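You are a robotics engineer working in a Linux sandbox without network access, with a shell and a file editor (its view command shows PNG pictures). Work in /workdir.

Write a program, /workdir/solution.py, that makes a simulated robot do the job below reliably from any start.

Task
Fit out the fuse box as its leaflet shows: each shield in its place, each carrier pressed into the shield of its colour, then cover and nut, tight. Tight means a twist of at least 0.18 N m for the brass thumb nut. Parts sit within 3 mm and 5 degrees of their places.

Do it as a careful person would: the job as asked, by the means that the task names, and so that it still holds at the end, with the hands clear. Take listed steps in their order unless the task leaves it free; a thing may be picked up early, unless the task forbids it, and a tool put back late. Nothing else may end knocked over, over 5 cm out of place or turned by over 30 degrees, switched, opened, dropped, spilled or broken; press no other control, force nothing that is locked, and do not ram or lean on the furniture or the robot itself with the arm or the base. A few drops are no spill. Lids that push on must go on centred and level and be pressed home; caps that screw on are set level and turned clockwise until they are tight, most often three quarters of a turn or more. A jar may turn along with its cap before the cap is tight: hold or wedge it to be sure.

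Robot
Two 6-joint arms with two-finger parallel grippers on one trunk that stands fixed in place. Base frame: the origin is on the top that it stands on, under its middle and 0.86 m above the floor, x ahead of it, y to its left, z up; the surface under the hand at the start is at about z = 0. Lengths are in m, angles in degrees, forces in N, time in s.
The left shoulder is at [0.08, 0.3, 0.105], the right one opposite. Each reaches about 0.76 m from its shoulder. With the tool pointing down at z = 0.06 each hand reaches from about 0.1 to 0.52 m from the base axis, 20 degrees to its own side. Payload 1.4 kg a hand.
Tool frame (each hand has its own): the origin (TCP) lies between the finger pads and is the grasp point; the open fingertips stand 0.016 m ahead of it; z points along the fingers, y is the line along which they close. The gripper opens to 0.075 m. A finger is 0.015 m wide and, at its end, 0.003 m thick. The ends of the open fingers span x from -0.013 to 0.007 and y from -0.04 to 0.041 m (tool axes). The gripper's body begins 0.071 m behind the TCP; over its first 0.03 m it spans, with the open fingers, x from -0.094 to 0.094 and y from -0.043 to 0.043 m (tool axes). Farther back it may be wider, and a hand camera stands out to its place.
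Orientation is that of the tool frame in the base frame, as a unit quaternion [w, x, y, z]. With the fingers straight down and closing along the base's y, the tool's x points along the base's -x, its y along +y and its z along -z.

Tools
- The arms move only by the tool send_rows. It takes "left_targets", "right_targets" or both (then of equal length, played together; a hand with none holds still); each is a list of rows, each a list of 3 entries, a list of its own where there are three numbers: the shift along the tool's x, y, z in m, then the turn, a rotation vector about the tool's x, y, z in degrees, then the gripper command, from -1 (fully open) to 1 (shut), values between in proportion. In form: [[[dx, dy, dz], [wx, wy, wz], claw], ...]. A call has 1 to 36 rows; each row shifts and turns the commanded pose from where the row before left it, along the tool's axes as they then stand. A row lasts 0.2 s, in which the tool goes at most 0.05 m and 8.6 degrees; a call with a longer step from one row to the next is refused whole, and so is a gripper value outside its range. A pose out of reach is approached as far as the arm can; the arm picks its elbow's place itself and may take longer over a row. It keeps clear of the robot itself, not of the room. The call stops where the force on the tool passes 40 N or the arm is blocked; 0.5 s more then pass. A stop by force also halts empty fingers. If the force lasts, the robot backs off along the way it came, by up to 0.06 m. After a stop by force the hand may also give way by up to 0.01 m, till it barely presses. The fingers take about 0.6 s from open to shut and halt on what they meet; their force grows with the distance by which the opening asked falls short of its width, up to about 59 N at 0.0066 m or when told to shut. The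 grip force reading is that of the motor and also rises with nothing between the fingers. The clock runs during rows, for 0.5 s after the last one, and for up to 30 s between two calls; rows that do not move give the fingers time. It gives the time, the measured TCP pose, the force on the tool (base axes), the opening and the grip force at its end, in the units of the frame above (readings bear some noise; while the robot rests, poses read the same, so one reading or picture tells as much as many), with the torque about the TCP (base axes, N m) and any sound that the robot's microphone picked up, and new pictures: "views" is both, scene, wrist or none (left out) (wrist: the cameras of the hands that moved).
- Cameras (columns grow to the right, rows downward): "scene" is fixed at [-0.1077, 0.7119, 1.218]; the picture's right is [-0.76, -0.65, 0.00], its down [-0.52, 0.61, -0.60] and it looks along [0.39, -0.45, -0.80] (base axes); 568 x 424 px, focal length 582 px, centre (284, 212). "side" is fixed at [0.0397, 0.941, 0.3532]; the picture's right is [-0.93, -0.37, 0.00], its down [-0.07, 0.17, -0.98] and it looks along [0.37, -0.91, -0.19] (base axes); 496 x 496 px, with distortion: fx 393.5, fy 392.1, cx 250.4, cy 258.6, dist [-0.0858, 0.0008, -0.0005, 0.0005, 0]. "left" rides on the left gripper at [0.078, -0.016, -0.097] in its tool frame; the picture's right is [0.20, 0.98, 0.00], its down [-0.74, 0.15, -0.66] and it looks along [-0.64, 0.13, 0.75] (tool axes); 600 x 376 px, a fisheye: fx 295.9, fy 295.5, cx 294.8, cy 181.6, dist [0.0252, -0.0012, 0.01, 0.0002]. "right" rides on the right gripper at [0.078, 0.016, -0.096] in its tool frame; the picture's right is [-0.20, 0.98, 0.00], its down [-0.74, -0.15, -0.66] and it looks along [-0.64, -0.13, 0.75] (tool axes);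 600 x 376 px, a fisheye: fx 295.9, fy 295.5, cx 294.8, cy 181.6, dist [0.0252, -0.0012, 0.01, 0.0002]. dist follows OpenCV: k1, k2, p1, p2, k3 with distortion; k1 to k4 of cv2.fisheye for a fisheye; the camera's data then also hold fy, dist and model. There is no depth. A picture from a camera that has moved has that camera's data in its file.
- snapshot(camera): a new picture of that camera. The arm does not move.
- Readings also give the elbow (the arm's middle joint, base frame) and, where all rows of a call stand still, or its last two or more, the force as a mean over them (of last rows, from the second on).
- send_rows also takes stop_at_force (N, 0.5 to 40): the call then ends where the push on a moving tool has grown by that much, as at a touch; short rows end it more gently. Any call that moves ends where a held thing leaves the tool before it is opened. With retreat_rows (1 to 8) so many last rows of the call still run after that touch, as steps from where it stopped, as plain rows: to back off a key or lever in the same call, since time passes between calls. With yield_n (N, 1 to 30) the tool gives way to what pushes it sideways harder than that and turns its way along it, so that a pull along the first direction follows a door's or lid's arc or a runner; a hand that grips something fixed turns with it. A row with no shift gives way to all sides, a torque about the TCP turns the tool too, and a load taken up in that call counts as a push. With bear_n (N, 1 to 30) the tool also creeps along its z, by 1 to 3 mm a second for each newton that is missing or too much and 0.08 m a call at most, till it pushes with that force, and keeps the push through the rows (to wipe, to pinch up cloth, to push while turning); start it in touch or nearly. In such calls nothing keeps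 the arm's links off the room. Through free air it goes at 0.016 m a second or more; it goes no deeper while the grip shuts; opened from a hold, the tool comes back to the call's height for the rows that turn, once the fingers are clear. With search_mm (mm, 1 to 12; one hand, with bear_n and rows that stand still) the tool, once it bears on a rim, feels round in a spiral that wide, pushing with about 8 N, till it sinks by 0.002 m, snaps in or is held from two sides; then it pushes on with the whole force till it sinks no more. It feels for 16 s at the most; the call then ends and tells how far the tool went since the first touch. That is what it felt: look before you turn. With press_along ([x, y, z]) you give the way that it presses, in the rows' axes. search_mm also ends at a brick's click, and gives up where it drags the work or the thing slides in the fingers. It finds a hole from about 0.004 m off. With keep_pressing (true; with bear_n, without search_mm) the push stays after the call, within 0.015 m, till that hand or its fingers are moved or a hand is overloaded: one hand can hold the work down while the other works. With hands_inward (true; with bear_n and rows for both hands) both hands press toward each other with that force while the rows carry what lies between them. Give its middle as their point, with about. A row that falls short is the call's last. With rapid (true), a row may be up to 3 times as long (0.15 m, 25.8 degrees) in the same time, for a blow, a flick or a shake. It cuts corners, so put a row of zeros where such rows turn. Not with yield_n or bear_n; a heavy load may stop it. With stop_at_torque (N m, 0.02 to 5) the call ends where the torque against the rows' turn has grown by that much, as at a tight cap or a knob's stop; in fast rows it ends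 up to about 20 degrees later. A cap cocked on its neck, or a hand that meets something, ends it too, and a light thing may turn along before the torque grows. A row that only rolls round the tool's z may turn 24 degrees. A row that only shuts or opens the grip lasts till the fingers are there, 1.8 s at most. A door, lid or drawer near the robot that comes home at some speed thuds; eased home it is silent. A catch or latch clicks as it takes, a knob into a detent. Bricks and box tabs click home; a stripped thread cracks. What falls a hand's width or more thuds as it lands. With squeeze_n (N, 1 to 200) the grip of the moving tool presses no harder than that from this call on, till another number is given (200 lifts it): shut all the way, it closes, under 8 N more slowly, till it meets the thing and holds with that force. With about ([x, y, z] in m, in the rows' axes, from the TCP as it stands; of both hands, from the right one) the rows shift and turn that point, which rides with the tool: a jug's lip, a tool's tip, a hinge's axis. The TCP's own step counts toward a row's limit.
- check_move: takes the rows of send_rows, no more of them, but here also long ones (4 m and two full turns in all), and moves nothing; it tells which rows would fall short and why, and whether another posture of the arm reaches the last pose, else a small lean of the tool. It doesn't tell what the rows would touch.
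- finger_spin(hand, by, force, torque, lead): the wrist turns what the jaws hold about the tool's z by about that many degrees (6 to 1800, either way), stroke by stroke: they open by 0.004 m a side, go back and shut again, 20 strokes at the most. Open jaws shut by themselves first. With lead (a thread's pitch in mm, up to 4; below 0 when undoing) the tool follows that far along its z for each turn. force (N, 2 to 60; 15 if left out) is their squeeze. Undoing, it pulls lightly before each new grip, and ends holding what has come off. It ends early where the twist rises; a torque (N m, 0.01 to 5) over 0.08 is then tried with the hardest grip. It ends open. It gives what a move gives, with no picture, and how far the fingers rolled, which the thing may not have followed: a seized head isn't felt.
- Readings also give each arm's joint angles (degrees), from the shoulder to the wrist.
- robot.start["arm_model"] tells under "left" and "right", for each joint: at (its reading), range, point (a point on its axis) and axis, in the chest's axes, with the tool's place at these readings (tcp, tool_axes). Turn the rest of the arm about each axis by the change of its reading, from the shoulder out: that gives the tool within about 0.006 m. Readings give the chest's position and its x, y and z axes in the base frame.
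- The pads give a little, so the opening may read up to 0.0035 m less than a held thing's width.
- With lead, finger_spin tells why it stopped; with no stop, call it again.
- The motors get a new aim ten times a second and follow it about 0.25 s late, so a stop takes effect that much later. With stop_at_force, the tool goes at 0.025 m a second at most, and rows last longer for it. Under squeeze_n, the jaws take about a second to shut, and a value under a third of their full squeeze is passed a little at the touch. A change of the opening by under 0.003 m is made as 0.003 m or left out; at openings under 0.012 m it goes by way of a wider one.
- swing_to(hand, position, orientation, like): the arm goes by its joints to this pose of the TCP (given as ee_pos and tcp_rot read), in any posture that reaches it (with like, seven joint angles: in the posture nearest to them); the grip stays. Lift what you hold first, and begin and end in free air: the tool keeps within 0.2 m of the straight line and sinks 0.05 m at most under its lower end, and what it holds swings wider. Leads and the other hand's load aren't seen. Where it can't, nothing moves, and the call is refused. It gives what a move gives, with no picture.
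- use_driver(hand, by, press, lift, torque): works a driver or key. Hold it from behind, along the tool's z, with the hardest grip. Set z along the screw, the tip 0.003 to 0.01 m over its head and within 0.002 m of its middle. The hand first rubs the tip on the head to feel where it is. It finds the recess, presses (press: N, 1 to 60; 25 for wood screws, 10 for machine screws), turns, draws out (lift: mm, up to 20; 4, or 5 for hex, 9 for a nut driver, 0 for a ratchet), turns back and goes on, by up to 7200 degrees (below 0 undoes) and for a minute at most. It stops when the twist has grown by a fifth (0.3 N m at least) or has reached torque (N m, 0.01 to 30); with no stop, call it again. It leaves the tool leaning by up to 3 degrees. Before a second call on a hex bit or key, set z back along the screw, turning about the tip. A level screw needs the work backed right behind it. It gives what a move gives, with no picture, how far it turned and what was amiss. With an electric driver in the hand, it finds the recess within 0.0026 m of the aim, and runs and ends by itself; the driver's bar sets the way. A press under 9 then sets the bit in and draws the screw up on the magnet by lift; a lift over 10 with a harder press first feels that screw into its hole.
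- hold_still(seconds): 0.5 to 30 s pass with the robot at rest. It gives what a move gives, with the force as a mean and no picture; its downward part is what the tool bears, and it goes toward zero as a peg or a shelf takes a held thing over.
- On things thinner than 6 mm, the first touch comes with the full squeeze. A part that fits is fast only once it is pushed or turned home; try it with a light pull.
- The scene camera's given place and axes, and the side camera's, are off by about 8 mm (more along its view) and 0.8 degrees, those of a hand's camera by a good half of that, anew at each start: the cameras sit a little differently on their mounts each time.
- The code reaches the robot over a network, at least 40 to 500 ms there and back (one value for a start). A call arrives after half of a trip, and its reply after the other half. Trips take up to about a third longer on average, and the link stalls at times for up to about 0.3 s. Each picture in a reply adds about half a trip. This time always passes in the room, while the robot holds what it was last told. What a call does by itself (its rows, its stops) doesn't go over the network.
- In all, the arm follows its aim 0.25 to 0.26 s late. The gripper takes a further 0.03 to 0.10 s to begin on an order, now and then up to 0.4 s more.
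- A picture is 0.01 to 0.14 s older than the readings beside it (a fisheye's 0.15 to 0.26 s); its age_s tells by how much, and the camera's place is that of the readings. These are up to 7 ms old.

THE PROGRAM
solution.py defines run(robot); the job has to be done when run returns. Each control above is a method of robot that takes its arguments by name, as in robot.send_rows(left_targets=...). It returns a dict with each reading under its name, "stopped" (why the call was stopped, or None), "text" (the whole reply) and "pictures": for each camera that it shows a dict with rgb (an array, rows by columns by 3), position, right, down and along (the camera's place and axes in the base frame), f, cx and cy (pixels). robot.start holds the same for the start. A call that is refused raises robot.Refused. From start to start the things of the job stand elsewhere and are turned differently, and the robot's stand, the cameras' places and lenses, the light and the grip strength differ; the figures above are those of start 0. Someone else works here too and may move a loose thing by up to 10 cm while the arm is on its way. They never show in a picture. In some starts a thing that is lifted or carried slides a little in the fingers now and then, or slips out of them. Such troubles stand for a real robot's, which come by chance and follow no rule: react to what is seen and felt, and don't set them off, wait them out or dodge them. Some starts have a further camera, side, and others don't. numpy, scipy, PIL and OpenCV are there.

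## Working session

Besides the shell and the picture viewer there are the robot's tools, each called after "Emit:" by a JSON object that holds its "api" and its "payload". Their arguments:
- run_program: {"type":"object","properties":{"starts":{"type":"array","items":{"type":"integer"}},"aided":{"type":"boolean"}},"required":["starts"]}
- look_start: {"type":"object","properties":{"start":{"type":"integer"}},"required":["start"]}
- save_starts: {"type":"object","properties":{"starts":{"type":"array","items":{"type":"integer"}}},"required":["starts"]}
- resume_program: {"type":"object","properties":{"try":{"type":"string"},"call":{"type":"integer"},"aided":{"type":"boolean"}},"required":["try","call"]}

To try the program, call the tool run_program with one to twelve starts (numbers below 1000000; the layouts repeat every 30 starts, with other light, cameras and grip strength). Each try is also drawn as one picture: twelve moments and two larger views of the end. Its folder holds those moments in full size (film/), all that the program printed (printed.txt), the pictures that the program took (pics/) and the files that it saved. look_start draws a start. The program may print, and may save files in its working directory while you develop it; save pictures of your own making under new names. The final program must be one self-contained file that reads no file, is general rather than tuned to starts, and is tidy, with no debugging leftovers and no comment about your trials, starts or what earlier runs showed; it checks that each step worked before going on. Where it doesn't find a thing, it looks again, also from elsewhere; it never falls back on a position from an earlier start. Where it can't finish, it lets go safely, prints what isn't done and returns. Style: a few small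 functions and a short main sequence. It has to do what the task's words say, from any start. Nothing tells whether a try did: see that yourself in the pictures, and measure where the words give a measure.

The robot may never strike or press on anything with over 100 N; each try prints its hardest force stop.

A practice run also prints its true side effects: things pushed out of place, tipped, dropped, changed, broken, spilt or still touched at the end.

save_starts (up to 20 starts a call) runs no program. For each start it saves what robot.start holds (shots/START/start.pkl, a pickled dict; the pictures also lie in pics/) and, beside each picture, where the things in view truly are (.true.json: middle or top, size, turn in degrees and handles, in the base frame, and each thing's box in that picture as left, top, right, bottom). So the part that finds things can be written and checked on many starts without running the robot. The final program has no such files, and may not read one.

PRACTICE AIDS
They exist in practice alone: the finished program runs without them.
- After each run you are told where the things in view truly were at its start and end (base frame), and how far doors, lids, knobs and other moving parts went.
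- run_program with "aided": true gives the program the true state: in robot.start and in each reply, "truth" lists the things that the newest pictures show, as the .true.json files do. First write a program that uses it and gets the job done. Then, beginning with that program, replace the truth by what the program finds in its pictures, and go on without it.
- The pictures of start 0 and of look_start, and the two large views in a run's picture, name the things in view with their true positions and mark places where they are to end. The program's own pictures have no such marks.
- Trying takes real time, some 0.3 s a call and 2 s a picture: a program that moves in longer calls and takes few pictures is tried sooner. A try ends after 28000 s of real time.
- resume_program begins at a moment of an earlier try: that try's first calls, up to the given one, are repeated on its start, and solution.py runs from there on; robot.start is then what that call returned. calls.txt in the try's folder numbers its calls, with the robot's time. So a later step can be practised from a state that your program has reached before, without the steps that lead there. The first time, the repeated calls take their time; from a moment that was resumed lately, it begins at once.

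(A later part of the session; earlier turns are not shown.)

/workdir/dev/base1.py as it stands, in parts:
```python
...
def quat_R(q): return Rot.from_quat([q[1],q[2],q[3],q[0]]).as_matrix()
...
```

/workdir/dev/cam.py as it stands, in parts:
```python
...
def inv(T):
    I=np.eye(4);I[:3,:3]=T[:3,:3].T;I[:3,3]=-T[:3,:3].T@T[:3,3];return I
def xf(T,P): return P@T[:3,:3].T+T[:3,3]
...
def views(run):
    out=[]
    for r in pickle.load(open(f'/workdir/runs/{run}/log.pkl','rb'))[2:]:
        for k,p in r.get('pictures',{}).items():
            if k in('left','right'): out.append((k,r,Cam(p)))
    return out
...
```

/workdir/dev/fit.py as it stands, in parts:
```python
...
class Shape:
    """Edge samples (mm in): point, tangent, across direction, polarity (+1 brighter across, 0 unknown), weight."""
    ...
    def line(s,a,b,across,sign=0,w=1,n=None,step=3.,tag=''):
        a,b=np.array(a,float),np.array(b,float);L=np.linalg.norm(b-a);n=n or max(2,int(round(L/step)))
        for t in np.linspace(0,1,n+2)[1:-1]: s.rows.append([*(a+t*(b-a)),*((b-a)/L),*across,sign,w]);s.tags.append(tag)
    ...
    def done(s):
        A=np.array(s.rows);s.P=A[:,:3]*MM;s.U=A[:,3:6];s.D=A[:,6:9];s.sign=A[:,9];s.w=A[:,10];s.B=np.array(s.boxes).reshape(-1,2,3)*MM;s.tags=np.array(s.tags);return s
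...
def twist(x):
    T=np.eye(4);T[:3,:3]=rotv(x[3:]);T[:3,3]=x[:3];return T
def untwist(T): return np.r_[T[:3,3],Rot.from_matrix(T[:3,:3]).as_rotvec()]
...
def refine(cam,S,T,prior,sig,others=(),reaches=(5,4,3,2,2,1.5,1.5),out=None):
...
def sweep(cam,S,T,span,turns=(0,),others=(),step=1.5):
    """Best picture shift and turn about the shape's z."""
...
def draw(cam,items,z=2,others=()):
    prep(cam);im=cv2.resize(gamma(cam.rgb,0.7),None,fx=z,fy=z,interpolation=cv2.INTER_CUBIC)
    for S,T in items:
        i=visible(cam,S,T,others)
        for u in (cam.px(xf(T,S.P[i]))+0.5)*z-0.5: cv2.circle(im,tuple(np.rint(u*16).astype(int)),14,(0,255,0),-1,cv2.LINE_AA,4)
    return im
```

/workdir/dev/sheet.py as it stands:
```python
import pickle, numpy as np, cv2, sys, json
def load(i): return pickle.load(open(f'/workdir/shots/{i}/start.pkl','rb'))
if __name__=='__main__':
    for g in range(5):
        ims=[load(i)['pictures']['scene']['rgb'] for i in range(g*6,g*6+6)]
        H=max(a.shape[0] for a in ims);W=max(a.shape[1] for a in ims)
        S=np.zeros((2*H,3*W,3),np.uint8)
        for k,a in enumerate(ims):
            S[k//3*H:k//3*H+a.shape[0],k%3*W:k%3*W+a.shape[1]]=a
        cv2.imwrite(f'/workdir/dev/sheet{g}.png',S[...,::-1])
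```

View /workdir/dev/t.png

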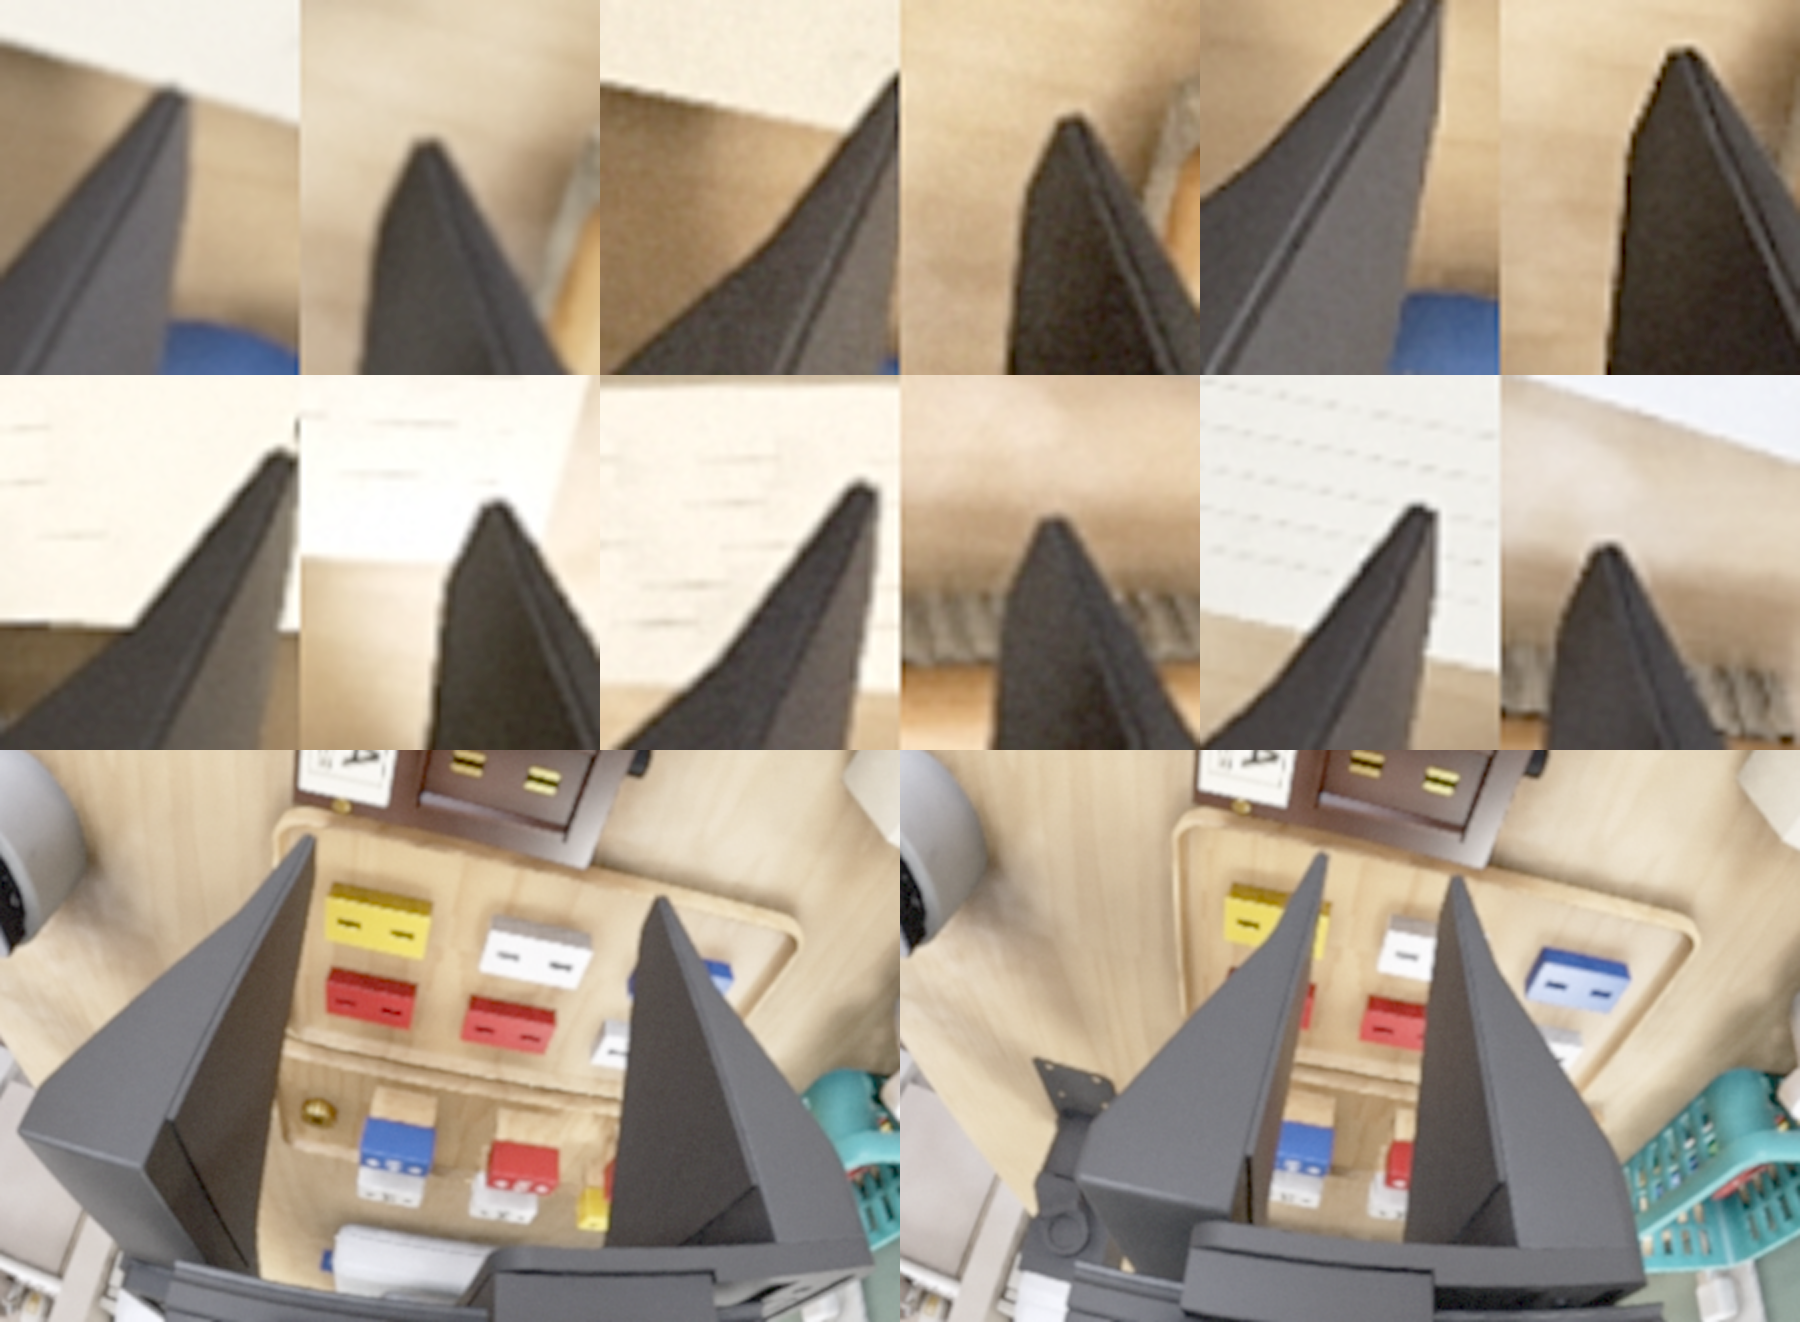

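```bash
cd /workdir/dev; cat > t8.py <<'E'
from geo import *
from sheet import load
from base1 import quat_R
np.set_printoptions(precision=1,suppress=True,linewidth=200)
def tool(r,side): T=np.eye(4);T[:3,:3]=quat_R(r[side+'_tcp_rot']);T[:3,3]=r[side+'_ee_pos'];return T
items=[]
for i in range(30):
    r=load(i)
    for side in('left','right'):
        c=Cam(r['pictures'][side]);M=inv(c.T)@tool(r,side);items.append([c,M,M,75.,side,i])
for run in('004_start0','004_start3','004_start11'):
    for k,(side,r,c) in enumerate(views(run)):
        if k>=23 and r[side+'_grip_width']>0.02 or k in(1,5,12):
            M=inv(c.T)@tool(r,side);items.append([c,M,M,r[side+'_grip_width']*1000,side,run])
c,M=items[0][:2];I=inv(M)
def hit(uv,ax,v):
    d=I[:3,:3]@c.ray(np.array(uv));return (I[:3,3]+d*(v/1000-I[ax,3])/d[ax])*1000
print(I[:3,3]*1000)
for uv,ax,v in[((197,134),1,-37.5),((197,147),1,-37.5),((177,230),1,-37.5),((168,310),1,-37.5),((369,163),1,37.5),((361,178),1,37.5),((344,330),1,37.5),((193,133),0,4),((160,172),0,6),((62,255),0,7),((50,282),0,7),((373,163),0,4),((395,200),0,6),((445,268),0,7),((126,277),1,-37.5),((418,308),1,37.5)]: print(uv,hit(uv,ax,v))
G=dict(xa=3.,t0=2.,xk=4.,tk=7.,xf=5.,tf=24.,xb=-7.,xe=-60.,zt=16.,gap=0.)
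def fingers(g,w):
    S=Shape()
    for k in(-1,1):
        h=w/2+g['gap'];z=g['zt']
        S.line((g['xa'],k*(h+g['t0']),z-1),(g['xk'],k*(h+g['tk']),-6),(0,k,0),1,1,12,tag='o1')
        S.line((g['xk'],k*(h+g['tk']),-6),(g['xf'],k*(h+g['tf']),-38),(0,k,0),1,.5,12,tag='o2')
        S.line((g['xb'],k*h,z-1),(g['xe'],k*h,-50),(-1,0,0),1,1,20,tag='in')
        S.line((g['xa'],k*(h+.5),z),(g['xa'],k*(h+1.5),z),(0,0,1),1,2,2,tag='tip')
        S.line((g['xa'],k*h,z),(g['xb'],k*h,z),(0,0,1),1,1,3,tag='end')
    return S.done()
if __name__=='__main__':
  sig=[.004]*3+[.008]*3
  def stage(reach,free,n):
    for _ in range(n):
        H=np.eye(len(free))*0.05;b=np.zeros(len(free));sc=[]
        for d in items:
            S=fingers(G,d[3]);dP=np.stack([(fingers({**G,f:G[f]+.01},d[3]).P-S.P)/.01 for f in free],-1);o={}
            d[1],s=refine(d[0],S,d[1],d[2],sig,reaches=(reach,reach),out=o);sc.append(s)
            if not o: continue
            Jg=np.einsum('nk,nkf->nf',o['J'][:,:3],dP[o['i']]);w=o['w'];W=np.diag(1/np.array(sig)**2)
            Ai=np.linalg.inv(o['A']+W);C=o['J'].T@(Jg*w[:,None])
            H+=Jg.T@(Jg*w[:,None])-C.T@Ai@C;b+=Jg.T@(w*o['r'])
        for f,v in zip(free,np.linalg.solve(H,b)): G[f]+=v
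    print(reach,np.mean(sc).round(3),np.min(sc).round(2),{k:round(float(v),2) for k,v in G.items()})
  G.update(xa=2,xb=-5,xe=-48)
  for d in items: d[1]=sweep(d[0],fingers(G,d[3]),d[2],24)[0]
  free=['xa','t0','tk','tf','xb','xe','xk','xf']
  stage(10,free,4);stage(6,free,3)
  for d in items: d[1]=sweep(d[0],fingers(G,d[3]),d[1],10)[0]
  stage(4,free,4);stage(2.5,free+['gap'],4)
  for side in('left','right'):
    X=np.array([untwist(inv(d[2])@d[1]) for d in items[:60] if d[4]==side])*[1000,1000,1000,57.3,57.3,57.3];print(side,X.mean(0),X.std(0))
  for d in items[60:]:
    if d[5]=='004_start0': print(d[3],d[4],untwist(inv(d[2])@d[1])*[1000,1000,1000,57.3,57.3,57.3])
  cv2.imwrite('t.png',np.hstack([draw(items[k][0],[(fingers(G,items[k][3]),items[k][1])],2.5)[250:900,300:1200] for k in (0,65)])[...,::-1])
E
python3 t8.py
```

```text
[ 78.3 -17.  -96.5]
(197, 134) [ 25.4 -37.5 -18.8]
(197, 147) [ 20.3 -37.5 -18.6]
(177, 230) [  8.6 -37.5 -44.4]
(168, 310) [ -7.1 -37.5 -63. ]
(369, 163) [-0.5 37.5 18.9]
(361, 178) [-11.7  37.5  20.3]
(344, 330) [-60.7  37.5 -42.6]
(193, 133) [  4.  -47.8  13.1]
(160, 172) [  6.  -52.1 -17.9]
(62, 255) [  7.  -69.6 -60.2]
(50, 282) [  7.  -69.1 -69.3]
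(373, 163) [ 4.  36.6 13. ]
(395, 200) [  6.   40.1 -13.4]
(445, 268) [  7.   51.7 -46.6]
(126, 277) [ 30.7 -37.5 -73.4]
(418, 308) [  4.5  37.5 -60.7]
10 0.406 0.12 {'xa': 8.29, 't0': 2.62, 'xk': 8.84, 'tk': 5.01, 'xf': -2.7, 'tf': 37.12, 'xb': -10.53, 'xe': -56.81, 'zt': 16.0, 'gap': 0.0}
6 0.564 0.13 {'xa': 24.27, 't0': 2.26, 'xk': 24.34, 'tk': 5.67, 'xf': 6.78, 'tf': 44.28, 'xb': 7.14, 'xe': -36.54, 'zt': 16.0, 'gap': 0.0}
4 0.217 0.08 {'xa': 22.93, 't0': 2.45, 'xk': 22.75, 'tk': 5.77, 'xf': 5.68, 'tf': 43.96, 'xb': 5.27, 'xe': -38.58, 'zt': 16.0, 'gap': 0.0}
2.5 0.177 0.07 {'xa': 22.77, 't0': 2.32, 'xk': 22.36, 'tk': 5.88, 'xf': 5.13, 'tf': 44.46, 'xb': 4.17, 'xe': -40.07, 'zt': 16.0, 'gap': -0.21}
left [ 0.5 -1.5 -3.2 -0.2 -0.   0.2] [3.7 4.6 3.6 0.1 0.1 0.1]
right [ 1.8  2.   0.1  0.2  0.  -0.2] [3.3 4.4 2.5 0.1 0.1 0.1]
75.0 left [ 2.7 -5.7 -0.3 -0.2 -0.1  0.2]
75.0 left [-1.9 -6.2  0.9 -0.5  0.1  0.4]
46.1 left [-1.4 -6.4 -1.4 -0.2 -0.   0.2]
75.0 left [-1.6 -6.   2.3 -0.4  0.1  0.4]
60.0 left [-1.3 -6.1  0.9 -0.3  0.1  0.2]
26.0 left [-0.8 -6.2 -0.9  0.2 -0.  -0.1]
75.0 right [10.6 -0.7  2.6  0.3 -0.  -0.2]
75.0 right [ 1.5  0.7 -1.7  0.3 -0.1 -0.1]
75.0 right [ 4.5  0.7  0.   0.1 -0.  -0.1]
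75.0 right [ 7.2  0.5  3.2  0.2 -0.  -0.2]
75.0 right [10.3 -0.4 -1.7  0.1 -0.1  0.1]
75.0 right [ 8.8 -0.2  0.4 -0.   0.   0. ]
60.0 right [ 0.8  1.  -3.3  0.3 -0.  -0.3]
46.1 right [13.5  5.4 -0.5 -0.1 -0.1  0.1]
26.0 right [ 2.6  1.6  3.8 -0.2 -0.   0.1]
```

View /workdir/dev/t.png

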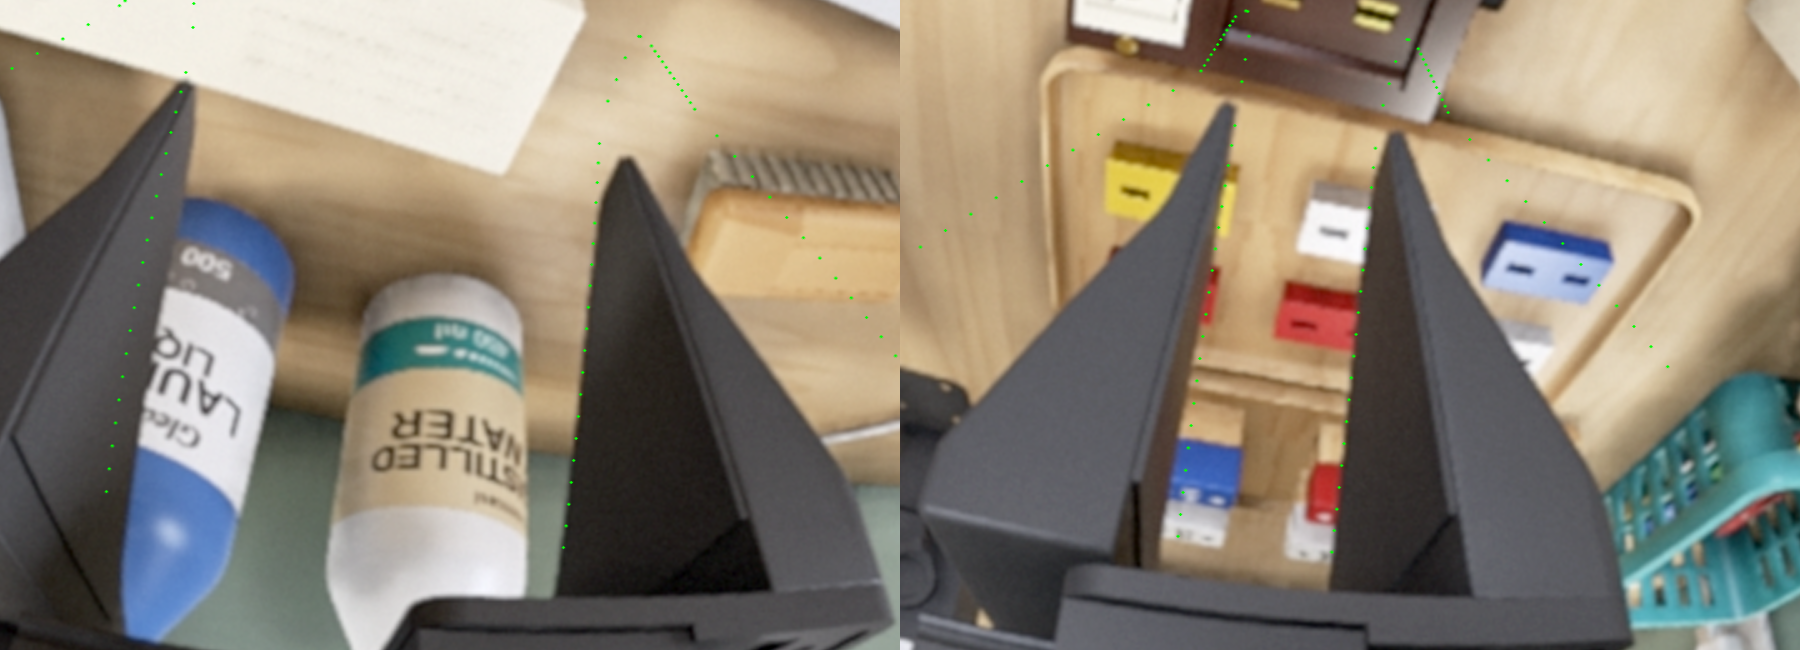

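```bash
cd /workdir/dev; cat > t9.py <<'E'
from t8 import *
from scipy.optimize import least_squares
import t8
def apex(c,u,v):
    g=cv2.resize(c.rgb[v-25:v+45,u-25:u+25].max(-1).astype(np.float32),None,fx=4,fy=4,interpolation=cv2.INTER_CUBIC)
    m=(g<0.5*(np.percentile(g,8)+np.percentile(g,55))).astype(np.uint8);m=cv2.morphologyEx(m,cv2.MORPH_OPEN,np.ones((7,7)))
    n,lab=cv2.connectedComponents(m);k=np.bincount(lab[-1][lab[-1]>0]).argmax();ys,xs=np.nonzero(lab==k);j=ys<ys.min()+3
    return np.array([xs[j].mean()/4-.375+u-25,ys.min()/4-.5+v-25])
A={}
for side,g in(('left',((203,128),(374,157))),('right',((215,157),(386,128)))):
    X=np.array([[apex(d[0],*p) for p in g] for d in items[:60] if d[4]==side]);A[side]=np.median(X,0);print(side,A[side].ravel(),X.std(0).ravel(),X[0].ravel())
def res(x):
    return np.concatenate([(items[j][0].px(xf(items[j][2],np.array([[x[0],-x[1],x[2]],[x[0],x[1],x[2]]])/1000))-A[s]).ravel() for j,s in((0,'left'),(1,'right'))])
for y in(38.5,39):
    r=least_squares(lambda x:res([x[0],y,x[1]]),[3,16]);print(y,r.x,r.fun)
# start-0 left mount from its tips, then lift hand-picked corners
x,z=r.x;c,M=items[0][:2];tips=np.array([apex(c,203,128),apex(c,374,157)])
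t=least_squares(lambda t:(c.px(xf(M,(np.array([[x,-39,z],[x,39,z]])+t)/1000))-tips).ravel(),[0,0,0]);print(t.x,t.fun)
M=M@twist(np.r_[t.x/1000,0,0,0]);V=views('004_start0');c=V[23][2]
for name,a,b,cc,d in[('knee',(238,915),(712,968),(1265,945),(1500,975)),('outer',(20,1128),None,(1080,1170),None),('outer2',(38,1087),(838,1145),(1088,1128),(1615,1150)),('padtop',(176,1119),(755,1188),(1252,1155),(1505,1183)),('tipback',(313,862),(643,930),None,(1443,905))]:
    obs=[]
    for p,k,h,x0 in((a,-1,37.5,0),(b,1,37.5,0),(cc,-1,13,900),(d,1,13,900)):
        if p: obs.append((np.array([(p[0]-x0)/2+40-.25,(p[1]-750)/2+90-.25]),k,h))
    r=least_squares(lambda P:np.concatenate([c.px(xf(M,np.array([P[0],k*(h+P[1]),P[2]])/1000))-p for p,k,h in obs]),[0,0,0]);print(name,r.x,r.fun)
E
python3 t9.py | tail -n 11
```

```text
(418, 308) [  4.5  37.5 -60.7]
left [207.4 129.  376.2 157.8] [9.2 6.4 9.4 5.6] [192.8 131.8 370.3 162.5]
right [213.8 157.2 378.4 129.1] [6.6 5.  5.2 5.5] [211.4 153.8 384.2 124.8]
38.5 [ 6.5 14.2] [ 6.4  0.9  1.8  0.3 -1.3  0.6 -0.6 -0. ]
39 [ 5.7 15.4] [ 5.9  0.8  1.5  0.2 -1.1  0.5 -0.1 -0.1]
[ 3.2 -7.  -9.1] [-0.1  0.6  0.1 -0.6]
knee [ 3.   8.4 -9. ] [-1.1 -0.5 -0.5  8.9 -0.2 -5.3 -2.4 -2.9]
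outer [  5.5  23.9 -59.8] [ 0.2 -0.6 -0.1  0.6]
outer2 [ -0.1  27.3 -47.7] [ 7.1 -6.5  1.3 11.1  2.4 -9.5  4.6  9.4]
padtop [  6.6   2.9 -53.8] [-4.4  0.9 -0.3 -2.  -0.7  0.6 -4.4 -0.9]
tipback [-3.3  0.7 16.1] [-1.4  3.4  0.5 -3.9 -0.7  0.1]
```

```bash
cd /workdir/dev; cat > t10.py <<'E'
import io,contextlib
with contextlib.redirect_stdout(io.StringIO()): from t8 import *
import fit
G=dict(xa=5.5,t0=2.5,xk=5.5,tk=7.,xf=5.5,tf=19.,xb=-5.,xe=-50.,zt=16.,gap=0.)
def fingers(g,w):
    S=Shape()
    for k in(-1,1):
        h=w/2+g['gap'];z=g['zt']
        S.line((g['xa'],k*(h+g['t0']),z-1),(g['xa'],k*(h+g['tk']),-6),(0,k,0),1,1,12,tag='o1')
        S.line((g['xa'],k*(h+g['tk']+g['xk']-3),-14),(g['xa'],k*(h+g['tf']),-40),(0,k,0),1,.5,12,tag='o2')
        S.line((g['xb'],k*h,z-1),(g['xe'],k*h,-45),(-1,0,0),1,1,20,tag='in')
        S.line((g['xa'],k*(h+.7),z),(g['xa'],k*(h+1.7),z),(0,0,1),1,2,2,tag='tip')
        S.line((g['xa'],k*h,z),(g['xb'],k*h,z),(0,0,1),1,1,3,tag='end')
    return S.done()
sig=[.004]*3+[.008]*3;W=np.diag(1/np.array(sig)**2)
def start(d):
    S=fingers(G,d[3]);best=(-1,None)
    for dz in(-.008,0,.008):
        T=d[2].copy();T[2,3]+=dz;T2=sweep(d[0],S,T,26)[0];c=xf(T2,np.array([0,0,.01]));T[:3,3]+=c-xf(T,np.array([0,0,.01]))
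        T,s=refine(d[0],S,T,d[2],[.008]*3+[.004]*3,reaches=(5,4,3,3))
        if s>best[0]: best=(s,T)
    d[1]=best[1];del d[0].grad
def stage(reach,free,n):
    for _ in range(n):
        H=np.eye(len(free))*0.5;b=np.zeros(len(free));sc=[];back=[]
        for d in items:
            S=fingers(G,d[3]);dP=np.stack([(fingers({**G,f:G[f]+.01},d[3]).P-S.P)/.01 for f in free],-1);o={}
            T0=d[1];_,s=refine(d[0],S,d[1],d[2],sig,reaches=(reach,),out=o);sc.append(s)
            Jg=np.einsum('nk,nkf->nf',o['J'][:,:3],dP[o['i']]);w=o['w']
            Ai=np.linalg.inv(o['A']+W);C=o['J'].T@(Jg*w[:,None]);bp=o['J'].T@(w*o['off'])-W@untwist(inv(d[2])@T0)
            back.append((Ai,C,bp))
            if s>0.3: H+=Jg.T@(Jg*w[:,None])-C.T@Ai@C;b+=Jg.T@(w*o['off'])-C.T@Ai@bp
        x=np.linalg.solve(H,b)
        for f,v in zip(free,x): G[f]+=v
        for d,(Ai,C,bp) in zip(items,back): d[1]=d[1]@twist(Ai@(bp-C@x))
    print(reach,np.mean(sc).round(3),np.min(sc).round(2),{k:round(float(v),2) for k,v in G.items()})
free=['xa','t0','tk','tf','xb','xe','xk']
for d in items: start(d)
stage(6,free,4)
for d in items: start(d)
stage(4,free,3)
for d in items: start(d)
stage(3,free,3);stage(2,free+['gap','zt'],4)
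for side in('left','right'):
    X=np.array([untwist(inv(d[2])@d[1]) for d in items[:60] if d[4]==side])*[1000,1000,1000,57.3,57.3,57.3];print(side,X.mean(0),X.std(0))
for d in items[60:]:
    if d[5]=='004_start0': print(d[3],d[4],untwist(inv(d[2])@d[1])*[1000,1000,1000,57.3,57.3,57.3])
cv2.imwrite('t.png',np.hstack([draw(items[k][0],[(fingers(G,items[k][3]),items[k][1])],2.5)[250:900,300:1200] for k in (0,65)])[...,::-1])
E
python3 t10.py
```

```text
6 0.76 0.53 {'xa': 8.19, 't0': 2.56, 'xk': 5.15, 'tk': 6.21, 'xf': 5.5, 'tf': 19.15, 'xb': -5.99, 'xe': -49.05, 'zt': 16.0, 'gap': 0.0}
4 0.705 0.46 {'xa': 7.96, 't0': 2.66, 'xk': 5.17, 'tk': 6.34, 'xf': 5.5, 'tf': 19.35, 'xb': -5.84, 'xe': -49.55, 'zt': 16.0, 'gap': 0.0}
3 0.665 0.42 {'xa': 7.78, 't0': 2.75, 'xk': 5.19, 'tk': 6.43, 'xf': 5.5, 'tf': 19.49, 'xb': -5.78, 'xe': -49.83, 'zt': 16.0, 'gap': 0.0}
2 0.604 0.37 {'xa': 6.93, 't0': 2.81, 'xk': 4.87, 'tk': 6.32, 'xf': 5.5, 'tf': 19.09, 'xb': -6.75, 'xe': -50.22, 'zt': 14.95, 'gap': 0.36}
left [-0.9 -0.9  0.4 -0.  -0.1  0.1] [4.3 3.4 4.2 0.2 0.1 0.2]
right [-1.5 -0.   1.6 -0.1 -0.   0.1] [3.7 2.7 4.1 0.2 0.1 0.2]
75.0 left [ 0.7 -6.3 -6.8 -0.1 -0.   0.1]
75.0 left [ 0.5 -6.  -7.2 -0.1  0.1  0.3]
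46.1 left [-0.1 -5.8 -6.7 -0.1  0.2  0.1]
75.0 left [-0.1 -5.8 -7.1 -0.   0.2  0.3]
60.0 left [-0.  -5.7 -7.  -0.1  0.2  0.2]
26.0 left [ 0.1 -5.8 -6.  -0.1  0.1 -0. ]
75.0 right [ 2.6  1.  -1.9 -0.3 -0.1  0.1]
75.0 right [ 3.3  1.2 -2.1 -0.2 -0.1  0. ]
75.0 right [ 3.3  1.3 -2.2 -0.3 -0.1  0. ]
75.0 right [ 3.2  1.3 -2.1 -0.3 -0.2 -0.1]
75.0 right [ 3.2  1.3 -2.1 -0.2 -0.1 -0. ]
75.0 right [ 3.2  1.  -2.2 -0.3 -0.1 -0. ]
60.0 right [ 3.1  1.2 -1.9 -0.4 -0.   0.1]
46.1 right [ 3.1  1.2 -2.2 -0.5 -0.1  0.2]
26.0 right [ 1.9  0.7 -0.  -0.2 -0.2  0.2]
```

View /workdir/dev/t.png

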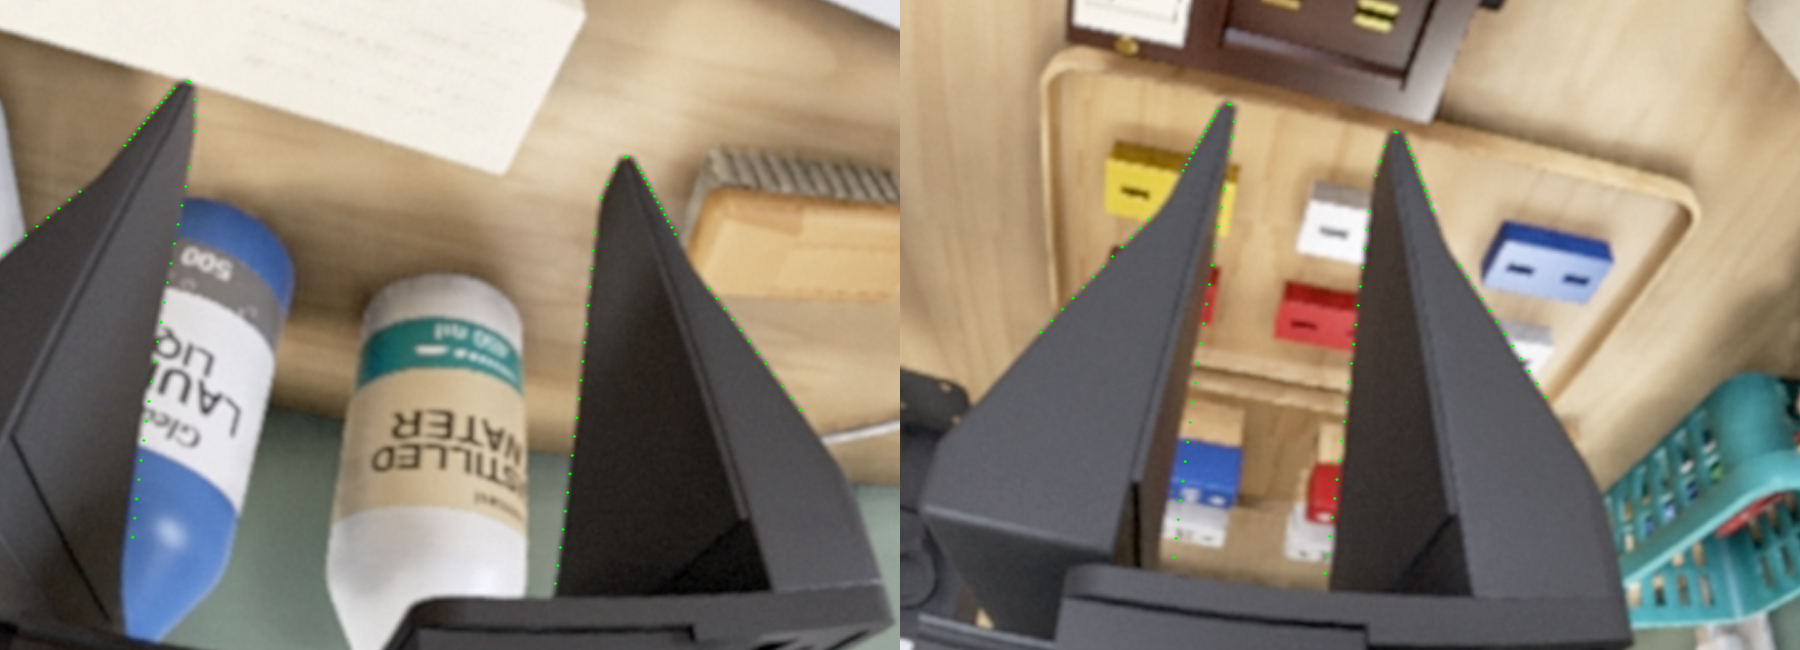

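```bash
cd /workdir && ls && ls dev && wc -l dev/*.py
```

```text
dev
pics
runs
shots
solution.py
start0
D.pkl
D2.pkl
G.pkl
__pycache__
base0.py
base1.py
cam.py
e1.py
e2.py
fit.py
geo.py
kin.py
mont.py
sheet.py
sheet0.png
sheet1.png
sheet2.png
sheet3.png
sheet4.png
t.png
t1.py
t10.py
t2.png
t2.py
t3.py
t4.py
t5.py
t6.py
t7.py
t8.py
t9.py
   33 dev/base0.py
   40 dev/base1.py
   51 dev/cam.py
   30 dev/e1.py
   26 dev/e2.py
  100 dev/fit.py
   24 dev/geo.py
   30 dev/kin.py
   11 dev/mont.py
   10 dev/sheet.py
   24 dev/t1.py
   48 dev/t10.py
    8 dev/t2.py
   45 dev/t3.py
   13 dev/t4.py
   48 dev/t5.py
   37 dev/t6.py
    8 dev/t7.py
   55 dev/t8.py
   24 dev/t9.py
  665 total
```

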